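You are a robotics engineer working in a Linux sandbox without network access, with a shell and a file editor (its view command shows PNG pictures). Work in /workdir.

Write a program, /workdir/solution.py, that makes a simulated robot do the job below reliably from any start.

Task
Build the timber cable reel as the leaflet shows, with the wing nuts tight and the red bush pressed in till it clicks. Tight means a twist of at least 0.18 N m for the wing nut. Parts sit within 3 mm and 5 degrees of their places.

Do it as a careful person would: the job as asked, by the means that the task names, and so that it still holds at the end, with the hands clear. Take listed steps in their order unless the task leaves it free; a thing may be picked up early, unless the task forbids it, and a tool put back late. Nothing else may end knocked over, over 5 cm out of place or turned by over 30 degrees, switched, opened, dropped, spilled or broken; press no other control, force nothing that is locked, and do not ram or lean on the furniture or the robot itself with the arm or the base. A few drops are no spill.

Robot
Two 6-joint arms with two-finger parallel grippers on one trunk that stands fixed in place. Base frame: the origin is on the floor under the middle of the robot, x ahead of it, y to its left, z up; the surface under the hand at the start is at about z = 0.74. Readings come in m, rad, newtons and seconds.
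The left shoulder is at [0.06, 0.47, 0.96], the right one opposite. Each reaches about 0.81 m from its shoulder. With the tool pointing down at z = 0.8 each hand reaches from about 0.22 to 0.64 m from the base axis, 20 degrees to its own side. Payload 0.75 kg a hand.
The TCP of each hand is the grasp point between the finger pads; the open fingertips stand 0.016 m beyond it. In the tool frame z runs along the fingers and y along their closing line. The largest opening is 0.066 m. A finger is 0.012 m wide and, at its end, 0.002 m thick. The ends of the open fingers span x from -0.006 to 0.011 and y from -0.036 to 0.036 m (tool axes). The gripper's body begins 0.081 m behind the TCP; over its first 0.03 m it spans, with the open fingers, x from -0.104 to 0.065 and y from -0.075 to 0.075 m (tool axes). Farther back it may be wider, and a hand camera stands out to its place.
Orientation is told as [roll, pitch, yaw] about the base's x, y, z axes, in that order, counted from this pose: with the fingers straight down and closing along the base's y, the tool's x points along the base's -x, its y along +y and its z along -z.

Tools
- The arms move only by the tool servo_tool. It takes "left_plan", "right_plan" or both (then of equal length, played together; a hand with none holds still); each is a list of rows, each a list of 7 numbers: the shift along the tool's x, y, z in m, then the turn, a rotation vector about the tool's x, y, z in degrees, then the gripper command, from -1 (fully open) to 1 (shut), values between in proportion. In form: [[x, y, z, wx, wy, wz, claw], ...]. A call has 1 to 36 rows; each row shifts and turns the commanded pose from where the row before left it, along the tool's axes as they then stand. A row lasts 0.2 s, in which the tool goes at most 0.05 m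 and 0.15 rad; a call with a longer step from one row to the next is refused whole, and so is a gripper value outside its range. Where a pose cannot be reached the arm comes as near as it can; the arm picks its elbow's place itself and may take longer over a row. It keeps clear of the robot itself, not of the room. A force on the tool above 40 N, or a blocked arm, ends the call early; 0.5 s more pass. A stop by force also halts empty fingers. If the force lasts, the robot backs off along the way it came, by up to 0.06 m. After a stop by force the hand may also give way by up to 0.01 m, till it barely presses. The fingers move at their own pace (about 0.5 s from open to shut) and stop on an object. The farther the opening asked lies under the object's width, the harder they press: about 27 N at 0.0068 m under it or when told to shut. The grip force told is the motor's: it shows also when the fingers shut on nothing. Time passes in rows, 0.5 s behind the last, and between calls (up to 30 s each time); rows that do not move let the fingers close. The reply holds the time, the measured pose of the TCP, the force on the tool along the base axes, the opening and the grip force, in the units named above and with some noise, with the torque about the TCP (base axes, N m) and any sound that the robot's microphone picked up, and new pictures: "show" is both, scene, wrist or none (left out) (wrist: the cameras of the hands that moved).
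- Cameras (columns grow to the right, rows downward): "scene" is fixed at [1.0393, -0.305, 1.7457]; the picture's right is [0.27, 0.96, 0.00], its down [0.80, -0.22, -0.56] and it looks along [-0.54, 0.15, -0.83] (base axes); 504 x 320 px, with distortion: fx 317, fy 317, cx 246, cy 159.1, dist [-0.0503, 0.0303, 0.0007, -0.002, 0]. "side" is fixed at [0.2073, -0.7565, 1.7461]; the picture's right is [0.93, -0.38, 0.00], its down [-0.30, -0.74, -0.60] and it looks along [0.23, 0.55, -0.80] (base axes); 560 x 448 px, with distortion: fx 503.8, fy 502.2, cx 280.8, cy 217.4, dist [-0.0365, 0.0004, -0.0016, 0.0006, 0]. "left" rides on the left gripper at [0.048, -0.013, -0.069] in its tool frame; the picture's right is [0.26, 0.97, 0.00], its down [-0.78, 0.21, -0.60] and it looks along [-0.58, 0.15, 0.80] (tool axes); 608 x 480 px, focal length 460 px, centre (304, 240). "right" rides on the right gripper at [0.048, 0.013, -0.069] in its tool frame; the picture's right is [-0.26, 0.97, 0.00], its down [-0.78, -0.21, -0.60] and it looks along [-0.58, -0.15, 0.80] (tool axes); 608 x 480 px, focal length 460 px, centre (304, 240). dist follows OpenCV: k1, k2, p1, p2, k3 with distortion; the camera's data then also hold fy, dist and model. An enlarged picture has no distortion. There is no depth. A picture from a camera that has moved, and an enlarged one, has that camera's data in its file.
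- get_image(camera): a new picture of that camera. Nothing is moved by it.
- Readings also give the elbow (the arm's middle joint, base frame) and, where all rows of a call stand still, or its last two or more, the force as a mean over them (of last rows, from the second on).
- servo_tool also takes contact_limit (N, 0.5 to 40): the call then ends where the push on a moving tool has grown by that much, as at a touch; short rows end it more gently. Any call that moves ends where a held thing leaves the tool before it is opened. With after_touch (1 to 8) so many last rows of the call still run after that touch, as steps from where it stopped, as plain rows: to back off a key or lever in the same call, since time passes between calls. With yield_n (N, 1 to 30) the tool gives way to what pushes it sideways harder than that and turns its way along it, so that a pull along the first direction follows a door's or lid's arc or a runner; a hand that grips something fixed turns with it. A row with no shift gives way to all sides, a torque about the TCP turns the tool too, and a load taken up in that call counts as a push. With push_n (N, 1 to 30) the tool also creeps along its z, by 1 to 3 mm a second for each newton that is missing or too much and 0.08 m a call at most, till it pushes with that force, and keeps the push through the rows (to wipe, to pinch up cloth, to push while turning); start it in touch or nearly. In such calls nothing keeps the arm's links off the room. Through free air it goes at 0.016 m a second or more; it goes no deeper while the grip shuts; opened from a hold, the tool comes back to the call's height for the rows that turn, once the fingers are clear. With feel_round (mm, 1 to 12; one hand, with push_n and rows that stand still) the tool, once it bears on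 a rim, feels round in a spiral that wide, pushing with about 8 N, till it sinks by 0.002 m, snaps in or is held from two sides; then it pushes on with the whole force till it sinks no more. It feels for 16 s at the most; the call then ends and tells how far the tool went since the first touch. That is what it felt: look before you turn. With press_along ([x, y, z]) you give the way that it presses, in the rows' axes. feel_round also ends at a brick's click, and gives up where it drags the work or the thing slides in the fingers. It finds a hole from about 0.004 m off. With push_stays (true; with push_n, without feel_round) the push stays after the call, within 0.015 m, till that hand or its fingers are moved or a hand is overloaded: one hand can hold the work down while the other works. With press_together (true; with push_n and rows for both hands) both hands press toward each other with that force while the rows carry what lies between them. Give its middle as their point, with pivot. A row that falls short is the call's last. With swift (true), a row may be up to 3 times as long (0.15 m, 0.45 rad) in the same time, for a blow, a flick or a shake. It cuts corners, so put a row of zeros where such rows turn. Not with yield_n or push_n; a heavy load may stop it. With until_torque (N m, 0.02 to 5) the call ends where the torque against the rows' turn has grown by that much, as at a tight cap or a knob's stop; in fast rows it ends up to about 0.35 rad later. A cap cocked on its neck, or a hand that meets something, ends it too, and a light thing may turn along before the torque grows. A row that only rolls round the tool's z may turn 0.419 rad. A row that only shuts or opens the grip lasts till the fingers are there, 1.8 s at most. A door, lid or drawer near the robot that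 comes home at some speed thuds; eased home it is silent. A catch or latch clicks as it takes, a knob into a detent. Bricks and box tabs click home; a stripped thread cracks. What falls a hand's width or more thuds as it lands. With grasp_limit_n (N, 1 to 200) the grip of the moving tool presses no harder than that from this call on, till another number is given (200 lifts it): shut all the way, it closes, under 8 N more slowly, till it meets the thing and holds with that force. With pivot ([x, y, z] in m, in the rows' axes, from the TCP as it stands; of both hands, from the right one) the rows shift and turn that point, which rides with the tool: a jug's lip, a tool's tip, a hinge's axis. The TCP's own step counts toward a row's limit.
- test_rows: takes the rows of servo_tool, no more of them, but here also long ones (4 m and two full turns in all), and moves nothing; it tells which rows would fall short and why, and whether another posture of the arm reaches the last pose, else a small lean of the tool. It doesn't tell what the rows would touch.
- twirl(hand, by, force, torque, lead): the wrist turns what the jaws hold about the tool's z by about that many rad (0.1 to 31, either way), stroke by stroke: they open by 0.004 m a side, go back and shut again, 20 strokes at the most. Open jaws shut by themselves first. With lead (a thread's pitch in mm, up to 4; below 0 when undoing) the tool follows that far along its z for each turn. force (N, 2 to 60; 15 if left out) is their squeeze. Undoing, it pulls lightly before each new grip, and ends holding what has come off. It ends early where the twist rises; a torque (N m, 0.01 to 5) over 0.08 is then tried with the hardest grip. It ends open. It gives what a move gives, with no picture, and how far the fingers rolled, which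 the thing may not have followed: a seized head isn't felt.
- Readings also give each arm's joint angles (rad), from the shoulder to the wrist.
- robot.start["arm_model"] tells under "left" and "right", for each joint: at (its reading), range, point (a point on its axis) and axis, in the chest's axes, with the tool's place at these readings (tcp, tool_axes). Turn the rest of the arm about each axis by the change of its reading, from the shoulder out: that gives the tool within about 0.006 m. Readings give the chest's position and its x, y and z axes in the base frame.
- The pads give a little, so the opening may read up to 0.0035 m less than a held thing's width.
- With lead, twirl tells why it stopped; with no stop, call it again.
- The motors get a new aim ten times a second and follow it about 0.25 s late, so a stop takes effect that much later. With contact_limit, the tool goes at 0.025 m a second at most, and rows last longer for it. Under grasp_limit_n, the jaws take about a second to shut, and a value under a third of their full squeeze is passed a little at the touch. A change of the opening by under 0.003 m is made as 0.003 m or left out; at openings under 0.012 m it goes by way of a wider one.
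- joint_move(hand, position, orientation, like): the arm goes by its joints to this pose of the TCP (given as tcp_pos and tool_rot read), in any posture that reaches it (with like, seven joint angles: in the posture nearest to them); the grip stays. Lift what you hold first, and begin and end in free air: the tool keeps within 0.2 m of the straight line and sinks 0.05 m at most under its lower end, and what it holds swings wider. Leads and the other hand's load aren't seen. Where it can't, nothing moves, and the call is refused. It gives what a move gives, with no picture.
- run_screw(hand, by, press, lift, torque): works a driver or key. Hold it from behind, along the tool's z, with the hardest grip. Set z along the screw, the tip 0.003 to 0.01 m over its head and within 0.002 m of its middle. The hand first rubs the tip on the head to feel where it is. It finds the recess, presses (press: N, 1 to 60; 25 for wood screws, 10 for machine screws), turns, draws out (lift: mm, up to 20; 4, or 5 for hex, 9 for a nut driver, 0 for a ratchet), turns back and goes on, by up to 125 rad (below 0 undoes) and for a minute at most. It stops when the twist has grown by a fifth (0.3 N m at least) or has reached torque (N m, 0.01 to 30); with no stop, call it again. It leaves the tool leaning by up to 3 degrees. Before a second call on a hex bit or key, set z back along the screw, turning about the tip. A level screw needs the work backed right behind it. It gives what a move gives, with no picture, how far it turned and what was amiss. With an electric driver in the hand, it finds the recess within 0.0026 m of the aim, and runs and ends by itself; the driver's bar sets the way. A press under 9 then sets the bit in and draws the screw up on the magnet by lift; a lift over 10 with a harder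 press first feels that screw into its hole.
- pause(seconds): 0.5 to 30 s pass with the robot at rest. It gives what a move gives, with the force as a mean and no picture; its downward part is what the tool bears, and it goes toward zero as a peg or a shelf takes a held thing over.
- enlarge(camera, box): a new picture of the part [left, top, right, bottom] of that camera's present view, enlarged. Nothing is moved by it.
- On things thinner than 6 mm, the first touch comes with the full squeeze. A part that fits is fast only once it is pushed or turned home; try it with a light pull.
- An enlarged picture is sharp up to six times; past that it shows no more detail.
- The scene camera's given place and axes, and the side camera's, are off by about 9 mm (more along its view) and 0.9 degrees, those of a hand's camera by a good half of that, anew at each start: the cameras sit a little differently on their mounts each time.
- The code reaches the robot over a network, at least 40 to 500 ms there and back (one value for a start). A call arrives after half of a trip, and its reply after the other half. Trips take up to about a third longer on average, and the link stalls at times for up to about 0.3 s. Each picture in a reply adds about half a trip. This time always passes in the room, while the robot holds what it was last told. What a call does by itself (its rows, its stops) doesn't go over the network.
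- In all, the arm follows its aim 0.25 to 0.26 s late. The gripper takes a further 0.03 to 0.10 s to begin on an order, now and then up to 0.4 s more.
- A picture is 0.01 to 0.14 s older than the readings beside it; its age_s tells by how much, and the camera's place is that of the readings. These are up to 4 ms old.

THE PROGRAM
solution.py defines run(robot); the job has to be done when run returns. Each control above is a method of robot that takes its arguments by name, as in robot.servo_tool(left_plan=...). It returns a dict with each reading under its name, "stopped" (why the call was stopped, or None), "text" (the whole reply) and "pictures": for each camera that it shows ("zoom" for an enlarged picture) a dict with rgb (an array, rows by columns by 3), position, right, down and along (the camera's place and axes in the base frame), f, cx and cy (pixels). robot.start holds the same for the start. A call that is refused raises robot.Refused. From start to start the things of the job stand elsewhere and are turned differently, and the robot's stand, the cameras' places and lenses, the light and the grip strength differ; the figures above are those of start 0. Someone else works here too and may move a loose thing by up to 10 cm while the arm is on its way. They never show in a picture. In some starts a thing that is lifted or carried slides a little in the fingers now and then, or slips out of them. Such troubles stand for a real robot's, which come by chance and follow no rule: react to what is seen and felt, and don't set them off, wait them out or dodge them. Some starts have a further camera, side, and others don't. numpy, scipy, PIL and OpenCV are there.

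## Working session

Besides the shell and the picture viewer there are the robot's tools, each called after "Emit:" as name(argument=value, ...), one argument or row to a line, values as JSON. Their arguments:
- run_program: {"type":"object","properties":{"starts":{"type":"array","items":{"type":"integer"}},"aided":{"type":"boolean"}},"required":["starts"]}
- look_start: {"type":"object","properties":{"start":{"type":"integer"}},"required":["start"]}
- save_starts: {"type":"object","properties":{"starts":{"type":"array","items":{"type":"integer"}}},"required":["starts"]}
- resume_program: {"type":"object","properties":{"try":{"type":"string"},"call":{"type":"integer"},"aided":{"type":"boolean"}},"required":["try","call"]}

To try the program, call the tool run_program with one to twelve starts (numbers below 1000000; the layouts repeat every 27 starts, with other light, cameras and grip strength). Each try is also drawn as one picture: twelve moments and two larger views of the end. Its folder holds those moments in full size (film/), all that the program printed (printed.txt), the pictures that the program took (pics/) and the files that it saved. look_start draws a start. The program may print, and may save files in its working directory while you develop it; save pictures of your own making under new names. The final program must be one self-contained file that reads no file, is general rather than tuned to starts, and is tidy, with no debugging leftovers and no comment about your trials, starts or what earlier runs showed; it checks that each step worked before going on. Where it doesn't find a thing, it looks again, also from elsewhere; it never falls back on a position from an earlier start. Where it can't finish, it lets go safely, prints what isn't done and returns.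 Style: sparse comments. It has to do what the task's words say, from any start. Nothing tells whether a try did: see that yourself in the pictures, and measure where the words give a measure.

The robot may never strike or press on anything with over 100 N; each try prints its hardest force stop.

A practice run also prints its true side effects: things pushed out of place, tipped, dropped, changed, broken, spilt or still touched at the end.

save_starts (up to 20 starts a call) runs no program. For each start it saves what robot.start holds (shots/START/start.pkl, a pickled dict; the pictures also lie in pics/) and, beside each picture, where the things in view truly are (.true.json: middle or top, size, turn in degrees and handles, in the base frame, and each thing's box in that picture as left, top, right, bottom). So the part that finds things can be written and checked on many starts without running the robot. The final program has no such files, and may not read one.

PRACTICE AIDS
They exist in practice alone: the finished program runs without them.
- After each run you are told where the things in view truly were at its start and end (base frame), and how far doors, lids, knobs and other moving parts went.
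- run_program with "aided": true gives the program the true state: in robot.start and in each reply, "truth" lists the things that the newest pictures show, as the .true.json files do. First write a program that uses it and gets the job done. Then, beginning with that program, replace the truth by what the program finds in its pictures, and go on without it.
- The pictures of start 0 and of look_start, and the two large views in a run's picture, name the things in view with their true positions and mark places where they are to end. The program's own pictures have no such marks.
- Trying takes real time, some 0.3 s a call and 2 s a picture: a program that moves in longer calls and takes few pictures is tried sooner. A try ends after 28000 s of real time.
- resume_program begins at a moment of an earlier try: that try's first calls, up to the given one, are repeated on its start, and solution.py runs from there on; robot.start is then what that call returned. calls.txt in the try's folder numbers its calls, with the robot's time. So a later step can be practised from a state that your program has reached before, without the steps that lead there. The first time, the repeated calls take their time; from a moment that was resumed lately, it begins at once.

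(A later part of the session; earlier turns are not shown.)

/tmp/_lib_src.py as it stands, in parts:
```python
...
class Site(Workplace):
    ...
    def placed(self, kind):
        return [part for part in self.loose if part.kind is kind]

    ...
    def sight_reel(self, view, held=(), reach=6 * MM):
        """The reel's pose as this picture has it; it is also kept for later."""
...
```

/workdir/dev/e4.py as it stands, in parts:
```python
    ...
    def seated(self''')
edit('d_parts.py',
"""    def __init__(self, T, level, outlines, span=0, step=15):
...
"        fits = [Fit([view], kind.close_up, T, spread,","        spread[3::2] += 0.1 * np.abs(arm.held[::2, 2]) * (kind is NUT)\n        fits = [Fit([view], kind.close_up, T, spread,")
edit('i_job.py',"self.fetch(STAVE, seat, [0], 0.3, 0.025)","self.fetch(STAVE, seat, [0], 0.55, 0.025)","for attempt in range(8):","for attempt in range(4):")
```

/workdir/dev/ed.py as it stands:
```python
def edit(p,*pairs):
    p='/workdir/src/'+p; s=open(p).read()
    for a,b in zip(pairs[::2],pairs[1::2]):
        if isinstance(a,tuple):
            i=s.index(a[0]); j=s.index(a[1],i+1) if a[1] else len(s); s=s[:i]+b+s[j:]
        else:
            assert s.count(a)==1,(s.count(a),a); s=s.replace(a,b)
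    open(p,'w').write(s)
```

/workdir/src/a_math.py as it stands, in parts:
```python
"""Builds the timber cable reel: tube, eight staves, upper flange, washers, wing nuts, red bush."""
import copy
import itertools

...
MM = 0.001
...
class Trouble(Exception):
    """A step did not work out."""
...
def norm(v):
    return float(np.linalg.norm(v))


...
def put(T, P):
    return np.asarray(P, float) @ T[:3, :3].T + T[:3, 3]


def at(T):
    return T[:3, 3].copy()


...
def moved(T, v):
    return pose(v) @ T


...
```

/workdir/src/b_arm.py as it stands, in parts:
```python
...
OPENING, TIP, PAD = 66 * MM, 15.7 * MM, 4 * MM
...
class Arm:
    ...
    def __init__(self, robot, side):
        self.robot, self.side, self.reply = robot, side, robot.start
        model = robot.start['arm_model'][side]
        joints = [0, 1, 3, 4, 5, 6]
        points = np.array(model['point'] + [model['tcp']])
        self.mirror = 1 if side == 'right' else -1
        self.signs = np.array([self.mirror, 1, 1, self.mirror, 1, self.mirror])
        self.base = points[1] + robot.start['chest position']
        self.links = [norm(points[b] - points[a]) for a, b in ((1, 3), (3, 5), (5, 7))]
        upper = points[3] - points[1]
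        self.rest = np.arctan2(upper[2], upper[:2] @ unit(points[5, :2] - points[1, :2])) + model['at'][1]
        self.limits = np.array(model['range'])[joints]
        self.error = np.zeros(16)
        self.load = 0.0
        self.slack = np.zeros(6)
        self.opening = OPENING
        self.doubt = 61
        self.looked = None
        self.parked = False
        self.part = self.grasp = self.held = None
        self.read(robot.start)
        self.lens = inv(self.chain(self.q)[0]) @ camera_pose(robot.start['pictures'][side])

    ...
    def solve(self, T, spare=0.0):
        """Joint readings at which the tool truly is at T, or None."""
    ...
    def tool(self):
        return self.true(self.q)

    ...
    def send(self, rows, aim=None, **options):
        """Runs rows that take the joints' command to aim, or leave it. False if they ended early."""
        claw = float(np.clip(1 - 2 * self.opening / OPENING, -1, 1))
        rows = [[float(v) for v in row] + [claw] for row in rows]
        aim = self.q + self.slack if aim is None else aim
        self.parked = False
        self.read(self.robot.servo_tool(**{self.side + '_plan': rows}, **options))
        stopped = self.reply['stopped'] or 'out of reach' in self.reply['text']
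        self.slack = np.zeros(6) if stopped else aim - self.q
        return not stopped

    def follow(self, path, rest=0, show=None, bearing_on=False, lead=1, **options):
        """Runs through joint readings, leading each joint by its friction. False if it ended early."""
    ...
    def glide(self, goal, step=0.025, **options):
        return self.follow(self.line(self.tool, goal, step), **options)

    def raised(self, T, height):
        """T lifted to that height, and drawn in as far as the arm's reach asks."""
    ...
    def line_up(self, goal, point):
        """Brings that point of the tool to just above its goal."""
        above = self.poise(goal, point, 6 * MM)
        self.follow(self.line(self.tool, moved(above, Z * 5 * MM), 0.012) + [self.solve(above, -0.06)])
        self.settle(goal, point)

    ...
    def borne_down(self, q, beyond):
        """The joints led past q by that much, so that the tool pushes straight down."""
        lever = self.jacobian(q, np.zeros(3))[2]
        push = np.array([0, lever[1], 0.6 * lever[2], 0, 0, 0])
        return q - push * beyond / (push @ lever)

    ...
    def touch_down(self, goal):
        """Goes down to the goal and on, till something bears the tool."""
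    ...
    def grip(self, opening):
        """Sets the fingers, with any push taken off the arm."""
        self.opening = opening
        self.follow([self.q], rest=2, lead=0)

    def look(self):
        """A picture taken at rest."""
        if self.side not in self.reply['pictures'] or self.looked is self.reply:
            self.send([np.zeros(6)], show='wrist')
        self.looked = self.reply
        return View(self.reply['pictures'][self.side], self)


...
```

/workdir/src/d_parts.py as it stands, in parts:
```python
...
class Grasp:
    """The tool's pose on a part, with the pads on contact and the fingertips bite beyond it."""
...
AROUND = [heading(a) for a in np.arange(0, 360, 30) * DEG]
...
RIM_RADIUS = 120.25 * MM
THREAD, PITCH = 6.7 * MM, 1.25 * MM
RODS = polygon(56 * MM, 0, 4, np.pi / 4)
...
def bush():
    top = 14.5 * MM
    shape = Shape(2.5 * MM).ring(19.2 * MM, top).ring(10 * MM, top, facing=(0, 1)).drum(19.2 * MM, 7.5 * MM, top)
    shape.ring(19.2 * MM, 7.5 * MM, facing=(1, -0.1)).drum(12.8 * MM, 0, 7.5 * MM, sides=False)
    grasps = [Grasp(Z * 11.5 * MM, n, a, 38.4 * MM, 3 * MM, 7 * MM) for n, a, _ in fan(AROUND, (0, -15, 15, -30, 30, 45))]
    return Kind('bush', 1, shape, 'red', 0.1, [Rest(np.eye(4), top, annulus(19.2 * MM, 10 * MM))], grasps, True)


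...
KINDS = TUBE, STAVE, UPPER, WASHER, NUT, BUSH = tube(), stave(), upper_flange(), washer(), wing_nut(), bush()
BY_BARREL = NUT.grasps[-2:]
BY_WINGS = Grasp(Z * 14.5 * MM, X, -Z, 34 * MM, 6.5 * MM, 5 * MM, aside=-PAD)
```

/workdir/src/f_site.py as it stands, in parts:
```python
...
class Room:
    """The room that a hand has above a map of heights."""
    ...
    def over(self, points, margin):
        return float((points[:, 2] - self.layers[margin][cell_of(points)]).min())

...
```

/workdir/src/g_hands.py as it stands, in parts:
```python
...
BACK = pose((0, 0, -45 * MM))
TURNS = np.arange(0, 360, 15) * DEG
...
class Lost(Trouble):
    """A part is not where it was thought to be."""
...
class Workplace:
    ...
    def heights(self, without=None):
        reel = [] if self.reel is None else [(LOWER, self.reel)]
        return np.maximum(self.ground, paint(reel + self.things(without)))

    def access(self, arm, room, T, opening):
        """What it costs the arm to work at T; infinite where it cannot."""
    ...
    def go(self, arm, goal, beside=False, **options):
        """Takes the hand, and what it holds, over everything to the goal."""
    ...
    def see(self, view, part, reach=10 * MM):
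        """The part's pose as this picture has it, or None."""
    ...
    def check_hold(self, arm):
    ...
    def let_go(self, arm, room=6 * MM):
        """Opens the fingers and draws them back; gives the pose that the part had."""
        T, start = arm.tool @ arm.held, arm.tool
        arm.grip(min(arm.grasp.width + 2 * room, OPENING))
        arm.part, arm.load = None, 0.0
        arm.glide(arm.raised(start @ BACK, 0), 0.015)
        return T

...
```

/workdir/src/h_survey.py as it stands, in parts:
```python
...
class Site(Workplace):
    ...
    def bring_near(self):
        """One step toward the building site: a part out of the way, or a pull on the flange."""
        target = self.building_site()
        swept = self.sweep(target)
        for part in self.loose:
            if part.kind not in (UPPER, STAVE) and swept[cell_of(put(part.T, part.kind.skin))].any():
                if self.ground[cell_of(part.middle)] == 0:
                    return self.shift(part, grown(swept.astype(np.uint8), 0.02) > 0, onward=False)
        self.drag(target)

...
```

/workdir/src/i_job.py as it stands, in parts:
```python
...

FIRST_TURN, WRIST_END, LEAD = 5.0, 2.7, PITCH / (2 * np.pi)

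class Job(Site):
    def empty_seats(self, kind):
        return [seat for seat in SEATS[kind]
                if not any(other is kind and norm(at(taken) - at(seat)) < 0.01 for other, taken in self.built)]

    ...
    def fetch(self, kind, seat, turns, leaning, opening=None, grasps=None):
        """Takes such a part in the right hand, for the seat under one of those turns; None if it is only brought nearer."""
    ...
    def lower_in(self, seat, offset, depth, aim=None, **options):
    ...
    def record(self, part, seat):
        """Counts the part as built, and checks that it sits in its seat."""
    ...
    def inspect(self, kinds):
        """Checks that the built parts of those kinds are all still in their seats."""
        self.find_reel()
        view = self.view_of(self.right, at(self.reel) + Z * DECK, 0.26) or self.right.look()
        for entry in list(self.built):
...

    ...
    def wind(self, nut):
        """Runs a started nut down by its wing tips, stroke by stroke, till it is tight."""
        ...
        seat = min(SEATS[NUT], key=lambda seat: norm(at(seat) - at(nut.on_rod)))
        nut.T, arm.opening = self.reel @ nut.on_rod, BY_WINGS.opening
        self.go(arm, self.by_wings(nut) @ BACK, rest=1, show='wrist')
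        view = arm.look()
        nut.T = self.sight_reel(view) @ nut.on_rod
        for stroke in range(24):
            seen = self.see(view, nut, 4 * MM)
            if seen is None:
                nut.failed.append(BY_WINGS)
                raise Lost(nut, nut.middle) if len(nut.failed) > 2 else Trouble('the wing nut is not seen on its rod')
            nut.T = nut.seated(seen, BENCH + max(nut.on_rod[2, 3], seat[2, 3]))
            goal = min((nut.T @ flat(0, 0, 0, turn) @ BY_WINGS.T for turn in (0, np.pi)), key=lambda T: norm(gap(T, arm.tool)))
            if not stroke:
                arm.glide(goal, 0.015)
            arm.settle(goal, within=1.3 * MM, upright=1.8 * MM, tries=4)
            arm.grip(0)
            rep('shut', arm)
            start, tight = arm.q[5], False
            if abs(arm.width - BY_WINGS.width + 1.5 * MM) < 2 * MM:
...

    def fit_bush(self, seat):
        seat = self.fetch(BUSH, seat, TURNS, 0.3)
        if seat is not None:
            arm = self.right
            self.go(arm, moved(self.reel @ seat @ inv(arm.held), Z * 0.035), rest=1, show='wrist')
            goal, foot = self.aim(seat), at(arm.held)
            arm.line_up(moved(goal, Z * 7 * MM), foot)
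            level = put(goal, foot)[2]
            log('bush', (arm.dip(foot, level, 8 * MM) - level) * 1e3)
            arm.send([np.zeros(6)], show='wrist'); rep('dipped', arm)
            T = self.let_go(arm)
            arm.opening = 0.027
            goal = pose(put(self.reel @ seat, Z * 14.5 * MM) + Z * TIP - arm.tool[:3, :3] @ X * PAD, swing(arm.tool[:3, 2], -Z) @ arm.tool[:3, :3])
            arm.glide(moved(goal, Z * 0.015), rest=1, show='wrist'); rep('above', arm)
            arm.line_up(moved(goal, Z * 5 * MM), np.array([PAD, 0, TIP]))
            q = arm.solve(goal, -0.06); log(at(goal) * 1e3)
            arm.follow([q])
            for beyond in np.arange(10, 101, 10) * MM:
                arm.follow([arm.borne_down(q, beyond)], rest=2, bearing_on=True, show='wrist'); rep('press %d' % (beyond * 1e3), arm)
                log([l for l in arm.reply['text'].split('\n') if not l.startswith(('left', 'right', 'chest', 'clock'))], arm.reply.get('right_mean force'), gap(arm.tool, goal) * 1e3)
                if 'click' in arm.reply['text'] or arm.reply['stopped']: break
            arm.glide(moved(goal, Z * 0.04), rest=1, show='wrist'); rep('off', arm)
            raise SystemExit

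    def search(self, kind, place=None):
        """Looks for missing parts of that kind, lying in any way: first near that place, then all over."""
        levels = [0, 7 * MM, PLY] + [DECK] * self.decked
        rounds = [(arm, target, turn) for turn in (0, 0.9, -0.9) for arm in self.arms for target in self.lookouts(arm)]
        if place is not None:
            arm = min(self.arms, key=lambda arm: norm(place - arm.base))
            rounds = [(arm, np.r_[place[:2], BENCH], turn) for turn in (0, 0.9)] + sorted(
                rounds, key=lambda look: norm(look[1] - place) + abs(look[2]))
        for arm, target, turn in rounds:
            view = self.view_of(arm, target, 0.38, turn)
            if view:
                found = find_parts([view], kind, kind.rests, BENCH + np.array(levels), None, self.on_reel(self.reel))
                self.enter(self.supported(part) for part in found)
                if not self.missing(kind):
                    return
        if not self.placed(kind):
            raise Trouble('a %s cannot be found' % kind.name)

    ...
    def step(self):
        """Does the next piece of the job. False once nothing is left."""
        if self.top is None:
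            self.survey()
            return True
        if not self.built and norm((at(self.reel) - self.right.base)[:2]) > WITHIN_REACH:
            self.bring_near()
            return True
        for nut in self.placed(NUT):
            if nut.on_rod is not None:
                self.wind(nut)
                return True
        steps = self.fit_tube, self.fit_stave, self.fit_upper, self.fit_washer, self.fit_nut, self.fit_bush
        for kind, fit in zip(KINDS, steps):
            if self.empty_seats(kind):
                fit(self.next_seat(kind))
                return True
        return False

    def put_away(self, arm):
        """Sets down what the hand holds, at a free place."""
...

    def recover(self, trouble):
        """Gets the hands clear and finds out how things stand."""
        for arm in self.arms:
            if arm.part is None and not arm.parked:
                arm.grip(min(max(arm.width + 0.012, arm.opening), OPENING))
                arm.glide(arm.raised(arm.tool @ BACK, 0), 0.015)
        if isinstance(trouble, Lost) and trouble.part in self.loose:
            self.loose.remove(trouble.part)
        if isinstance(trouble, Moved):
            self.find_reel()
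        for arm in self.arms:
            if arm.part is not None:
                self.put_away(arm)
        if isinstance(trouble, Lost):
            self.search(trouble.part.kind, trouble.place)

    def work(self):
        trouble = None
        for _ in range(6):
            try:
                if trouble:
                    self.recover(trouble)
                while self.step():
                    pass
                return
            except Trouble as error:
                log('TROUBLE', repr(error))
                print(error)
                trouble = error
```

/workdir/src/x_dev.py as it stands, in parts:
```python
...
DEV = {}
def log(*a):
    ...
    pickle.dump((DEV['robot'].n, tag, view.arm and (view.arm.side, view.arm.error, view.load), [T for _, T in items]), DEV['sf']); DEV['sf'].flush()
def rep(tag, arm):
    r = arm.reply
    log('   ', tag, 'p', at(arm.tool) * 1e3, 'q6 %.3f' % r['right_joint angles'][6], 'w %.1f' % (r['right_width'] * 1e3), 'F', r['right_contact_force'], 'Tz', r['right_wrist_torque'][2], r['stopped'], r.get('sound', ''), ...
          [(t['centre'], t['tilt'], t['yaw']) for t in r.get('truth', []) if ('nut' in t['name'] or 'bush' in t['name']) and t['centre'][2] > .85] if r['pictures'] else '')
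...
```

```bash
cd /workdir; sed -n '566,570p;866,872p' runs/021_start0/calls.txt; wc -l runs/021_start0/calls.txt; sed -n '566,570p;866,872p' runs/022_start0/calls.txt;  grep -v "settle\|shut\|see wing\|turned" runs/022_start0/dbg.txt | cut -c1-200 | tail -75
```

```text
566 1148.3 s servo_tool
567 1149.8 s servo_tool
568 1154.1 s servo_tool
569 1157.8 s servo_tool
570 1159.6 s servo_tool
866 1758.4 s servo_tool
867 1760.1 s servo_tool
868 1761.6 s servo_tool
869 1763.2 s servo_tool
870 1767.5 s servo_tool
871 1770.7 s servo_tool
872 1772.4 s servo_tool
901 runs/021_start0/calls.txt
566 1148.3 s servo_tool
567 1149.8 s servo_tool
568 1154.1 s servo_tool
569 1157.8 s servo_tool
570 1159.6 s servo_tool
866 1744.6 s servo_tool
867 1746.3 s servo_tool
868 1747.8 s servo_tool
869 1749.4 s servo_tool
870 1755.7 s servo_tool
871 1758.8 s servo_tool
872 1760.6 s servo_tool
894 1801 shift wing nut [('right', np.float64(2.78)), ('right', np.float64(4.21)), ('left', np.float64(2.73)), ('left', np.float64(5.55))]
894 1801 pick left wing nut [294.   -2.1 748. ] tilt 60 q [-0.9  0.9  1.2 -0.6  1.1 -1.2]
902 1818   touch 7.0 [-1.8 -0.  -0.8  2.3 11.  10. ]
903 1819   grip 32.6 26.8 [-1.8 -0.  -0.8  2.3 11.  10. ]
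904 1820 set left [342. -98. 854.] q [-0.9  0.8  1.2 -1.2  0.9  1.8]
905 1826   held [0.8, 0.81, 0.79, 0.62, 0.65] 108 [ 0.3 -0.7  0.9 12.9 -0.4 -3.6]
912 1835   touch 11.0 [ 0.4 -1.  -5.9  6.5 31.8 13.6]
912 1835   width 0.0
912 1835 TROUBLE Lost('the wing nut was lost from sight')
916 1846   supported 0.007000000000000006 0.0
916 1846   found wing nut 0.5 [366.7  -9.1 750.5] 0 True
916 1846   supported 0.0 0.114
916 1846   found wing nut 0.42 [ 397.4 -250.3  862. ] 1 True
916 1846   supported 0.11399999999999999 0.114
916 1846   found wing nut 0.39 [ 340.8 -111.3  864.5] 0 True
916 1846 === step 17 cpu 11 pics 7
916 1846 fetch wing nut inf
916 1846 shift wing nut [('right', np.float64(0.79)), ('left', np.float64(1.93))]
916 1846 pick right wing nut [366.7  -9.1 740. ] tilt 30 q [ 1.2  0.9  1.2 -0.6  1.  -1.4]
922 1863   grip 32.6 27.6 [-0.   0.2  0.3  3.9  5.5  0.8]
923 1865 set right [ 302. -150.  854.] q [ 1.1  0.6  1.4 -0.2  1.6 -0.5]
924 1870   held [0.7, 0.56, 0.84, 0.81, 0.64] 104 [  0.5   0.    2.6  15.   -6.8 142.4]
928 1875   touch 7.0 [  1.3  -1.1  -1.5 -17.   -3.2  -6.4]
930 1878 === step 17 cpu 13 pics 9
930 1878 fetch wing nut 0.23
930 1878 pick right wing nut [ 303.2 -151.3  854. ] tilt 0 q [0.9 0.3 1.8 0.  1.  0.9]
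937 1888   grip 15.0 27.0 [-0.2 -1.  -0.7 -1.7 -1.6 -0.1]
939 1896   held [0.76, 0.77, 0.78, 0.62, 0.75] 99 [-0.4  0.1 -0.4 -0.1 -0.3 -2.6]
939 1896   reel 0.81 70 [ 1.5  1.4 -0.3  1.2  4.  -5.6]
943 1901   dip 0.0 3.9
943 1901   on rod 1.3945619352248029 [ 2.3  0.1 16.9]
944 1905     started p [ 355.5 -221.5  881. ] q6 2.562 w 15.0 F [-2.2, -4.4, 14.6] Tz 0.06 None  sl [ 4.5 18.1 -0.7  2.9 -4.3  9.5] 
945 1906     pulled p [ 355.2 -221.5  881.3] q6 2.564 w 15.0 F [9.6, 7.2, -9.6] Tz 0.0 None  sl [  3.6 -29.5  -3.8  -0.6  -1.    1.1] 
948 1910 === step 17 cpu 13 pics 11
950 1919   reel 0.97 120 [ 0.3 -0.5 -0.1  2.5  4.3  6.2]
1011 2042   tighten [0.0, 0.0, 0.0, 0.2, 0.28, 0.29, 0.31, 0.3, 0.3, 0.34, 0.29, 0.27, 0.22, 0.17] 0.3133333333333333
1014 2047   reel 0.92 139 [ -1.3  -2.5  -0.2  -0.6   2.2 -11.8]
1014 2047   sits wing nut [ -0.7  -0.    0.   -0.3  -0.9 278. ]
1014 2047 === step 18 cpu 17 pics 22
1014 2047 fetch bush 0.23
1014 2047 pick right bush [ 397.  -687.8  740. ] tilt 0 q [-0.6  0.5  1.9  0.   0.7 -0.1]
1015 2052   see bush 0.99 94 [-0.7 -0.3  1.8  1.1  0.3  0. ]
1022 2060   grip 37.0 27.3 [ 0.4  0.8 -0.9  2.2 -8.1 -2.6]
1024 2066   held [0.83, 0.83, 0.87, 0.42, 0.86] 76 [ 0.  -0.  -0.7  0.5 -0.2 -0. ]
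1024 2066   reel 0.87 77 [-0.9 -2.9 -0.4 -2.4  0.2 -7.6]
1028 2071   dip 0.0 1.4
1028 2071 bush 1.4063864935849324
1029 2072     dipped p [ 399.1 -187.4  886.1] q6 1.257 w 37.0 F [-4.4, -3.4, 12.2] Tz -0.03 None  sl [-0.2 15.5  3.1 -1.   1.1 -0.3] [([0.34, -0.112, 0.865], 0, -34.0), ([0.435, -0.225, 0.868], 0, -56
1032 2076     above p [ 399.8 -186.9  908. ] q6 1.244 w 26.8 F [0.1, 0.7, 1.5] Tz -0.02 None  sl [-2.6 13.3  3.4  3.7 -0.5 -1.8] [([0.34, -0.113, 0.865], 0, -34.0), ([0.434, -0.225, 0.868], 0, -56.0),
1035 2080 [ 399.6 -187.3  892.7]
1037 2082     press 10 p [ 400.7 -187.9  893.9] q6 1.246 w 26.6 F [1.2, -0.3, 19.0] Tz -0.02 None  sl [ 4.6 35.1 10.7  5.6  6.9 -4.8] [([0.34, -0.113, 0.865], 0, -34.0), ([0.434, -0.225, 0.868], 0, -5
1037 2082 ['heard: snap'] [-0.16, -1.67, 16.91] [ 1.1 -0.6  1.2  1.9 -4.6 -2. ]
1038 2083     press 20 p [ 400.8 -187.9  893.8] q6 1.246 w 26.6 F [-2.5, -4.1, 24.9] Tz 0.01 None  sl [ 5.3 51.6 20.3  4.2  3.5 -2.6] [([0.34, -0.113, 0.865], 0, -34.0), ([0.434, -0.225, 0.868], 0, -5
1038 2083 [] [-2.5, -3.5, 25.33] [ 1.2 -0.6  1.1  1.3 -1.8 -1.1]
1039 2085     press 30 p [ 401.  -187.9  893.6] q6 1.246 w 26.6 F [-7.5, -7.6, 36.8] Tz 0.02 None  sl [ 6.1 69.2 27.9  3.1 -5.6  6. ] [([0.34, -0.113, 0.865], 0, -34.0), ([0.434, -0.225, 0.868], 0, -5
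1039 2085 [] [-6.28, -6.84, 36.12] [ 1.4 -0.6  0.9  1.8 -1.  -2.1]
1040 2086     press 40 p [ 400.7 -187.7  894.1] q6 1.246 w 26.8 F [-1.8, -1.4, 1.5] Tz 0.02 stopped in row 2 (right hand): the force on the tool passed its limit at 41 N (the readings are from after t
1040 2086 ['stops so far: 1, the hardest at 41 N', 'stopped in row 2 (right hand): the force on the tool passed its limit at 41 N (the readings are from after the stop); the commanded pose is now the 
1041 2087     off p [ 397.6 -188.7  928.8] q6 1.248 w 26.8 F [0.7, -0.1, -5.2] Tz -0.03 None  sl [  2.  -13.2  -4.8   0.3   3.3  -0.9] [([0.34, -0.113, 0.865], 0, -34.0), ([0.434, -0.225, 0.868], 0, -
1041 2087 Traceback (most recent call last):
  File "solution.py", line 2259, in run
    elif hasattr(job, 'work'): job.work()
                               ~~~~~~~~^^
  File "solution.py", line 2165, in work
    while self.step():
          ~~~~~~~~~^^
  File "solution.py", line 2255, in stepped
    return step()
  File "solution.py", line 2128, in step
    fit(self.next_seat(kind))
    ~~~^^^^^^^^^^^^^^^^^^^^^^
  File "solution.py", line 2084, in fit_bush
    raise SystemExit
SystemExit
```

```bash
cd /workdir/dev && sed -i 's/on_rod/begun/g' ../src/i_job.py ../src/f_site.py && python3 - <<'E'
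from ed import edit
edit('b_arm.py',"        self.parked = False\n        self.part =","        self.parked = self.clicked = False\n        self.part =",
"        stopped = self.reply['stopped'] or","""        heard = self.reply['text'].partition('heard:')[2].partition('\\n')[0]
        if heard: log('  HEARD', heard)
        self.clicked |= 'snap' in heard or 'click' in heard
        stopped = self.reply['stopped'] or""")
edit('i_job.py',('    def fit_bush(','    def search('),'''    def fit_bush(self, seat):
        seat = self.fetch(BUSH, seat, TURNS, 0.3)
        if seat is not None:
            bush, self.right.clicked = self.right.part, False
            self.lower_in(seat, Z * 0.035, SPIGOT, beyond=2 * MM, least=4.5 * MM)
            self.check_hold(self.right)
            bush.begun, bush.failed = seat, []
            bush.T = self.let_go(self.right)

    def press_home(self, bush):
        """Presses on the bush's collar with the fingertips, harder and harder till it clicks."""
        arm, room = self.right, Room(self.heights(bush))
        if not arm.clicked:
            bush.T, arm.opening = self.reel @ bush.begun, ON_COLLAR[0].opening
            grasp = min(ON_COLLAR, key=lambda grasp: self.access(arm, room, bush.T @ grasp.T, grasp.opening))
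            self.go(arm, bush.T @ grasp.T @ BACK, rest=1, show='wrist')
            view = arm.look()
            bush.T = self.sight_reel(view) @ bush.begun
            seen = self.see(view, bush, 4 * MM)
            if seen is None or norm((at(seen) - at(bush.T))[:2]) > 4 * MM:
                self.doubt(bush, 'the bush is not seen in the hub')
            goal = bush.T @ grasp.T
            arm.line_up(moved(goal, Z * 4 * MM), np.array([PAD, 0, TIP]))
            q = arm.solve(goal, -0.06)
            for beyond in np.arange(0, 39, 6) * MM:
                going = arm.follow([arm.borne_down(q, beyond)], rest=2, bearing_on=True)
                rep('press %d' % (beyond * 1e3), arm)
                if arm.clicked or not going or arm.tool[2, 3] < goal[2, 3] - 5 * MM:
                    break
            arm.follow([arm.q], lead=0)
            arm.glide(goal @ BACK, 0.015)
            if not arm.clicked:
                raise Trouble('the bush does not click')
        self.record(bush, bush.begun)

    def doubt(self, part, why):
        """Gives a half-fitted part up for lost once it has been missed a few times."""
        part.failed.append(why)
        raise Lost(part, part.middle) if len(part.failed) > 2 else Trouble(why)

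''','''                nut.failed.append(BY_WINGS)
                raise Lost(nut, nut.middle) if len(nut.failed) > 2 else Trouble('the wing nut is not seen on its rod')
''','''                self.doubt(nut, 'the wing nut is not seen on its rod')
''','''        for nut in self.placed(NUT):
            if nut.begun is not None:
                self.wind(nut)
                return True
''','''        for part in self.loose:
            if part.begun is not None:
                (self.wind if part.kind is NUT else self.press_home)(part)
                return True
''','''                return True
        return False
''','''                return True
        self.inspect([UPPER, NUT, BUSH])
        return False
''',
('    def work(self)',None),'''    def work(self):
        """Goes on till the reel is built, or till many steps in a row have brought it no further."""
        trouble, most, idle = None, 0, 0
        while idle < PATIENCE:
            try:
                if trouble:
                    self.recover(trouble)
                    trouble = None
                if not self.step():
                    return None
            except (Trouble, self.robot.Refused) as error:
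                log('TROUBLE', repr(error))
                print(DEV['robot'].n, error)
                trouble = error
            most, idle = max(most, len(self.built)), (idle + 1) * (len(self.built) <= most)
        return trouble or Trouble('no step brings the job any further')

    def finish(self):
        """Lets go of anything held and takes the hands clear."""
        for action in (self.lay_down, self.withdraw, self.park):
            for arm in self.arms:
                with contextlib.suppress(Trouble, self.robot.Refused):
                    action(arm)

    def lay_down(self, arm):
        if arm.part is not None:
            try:
                self.put_away(arm)
            finally:
                if arm.part is not None:
                    cargo = put(arm.tool @ arm.held, arm.part.kind.skin)
                    arm.touch_down(moved(arm.tool, -Z * Room(self.heights(arm.part)).over(cargo, 2)))
                    self.let_go(arm)

    def undone(self):
        left = [(len(self.empty_seats(kind)), kind.name) for kind in KINDS]
        return ', '.join('%d x %s' % pair for pair in left if pair[0]) or 'the last check'
''',('    def recover(',"        if isinstance(trouble, Lost) and"),'''    def withdraw(self, arm):
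        if arm.part is None and not arm.parked:
            arm.grip(min(max(arm.width + 0.012, arm.opening), OPENING))
            arm.glide(arm.raised(arm.tool @ BACK, 0), 0.015)

    def recover(self, trouble):
        """Gets the hands clear and finds out how things stand."""
        for arm in self.arms:
            self.withdraw(arm)
''',"FIRST_TURN, WRIST_END","PATIENCE = 24\nFIRST_TURN, WRIST_END")
edit('a_math.py',"import copy\n","import contextlib\nimport copy\n")
edit('d_parts.py',"THREAD, PITCH = 6.7 * MM, 1.25 * MM","THREAD, PITCH, SPIGOT = 6.7 * MM, 1.25 * MM, 7.5 * MM",
"BY_WINGS = ","ON_COLLAR = [Grasp(Z * 14.5 * MM, n, -Z, 27 * MM, 0, 0) for n in AROUND]\nBY_WINGS = ")
edit('x_dev.py',"        elif hasattr(job, 'work'): job.work()\n        else:\n            while job.step(): pass\n","""        else:
            trouble = job.work()
            job.finish()
            print('Not done: %s (%s).' % (job.undone(), trouble) if trouble else 'The reel is built.')
""","""def rep(tag, arm):""","""def rep(tag, arm):
    if tag in ('shut',): return""")
E
cd /workdir; ./mk.sh src/x_dev.py; grep -n "copy\." src/[a-w]*.py | head -3
```

```text
src/e_calib.py:11:    plain = copy.copy(view)
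src/e_calib.py:41:        view, arm = copy.copy(views[0]), views[0].arm
```

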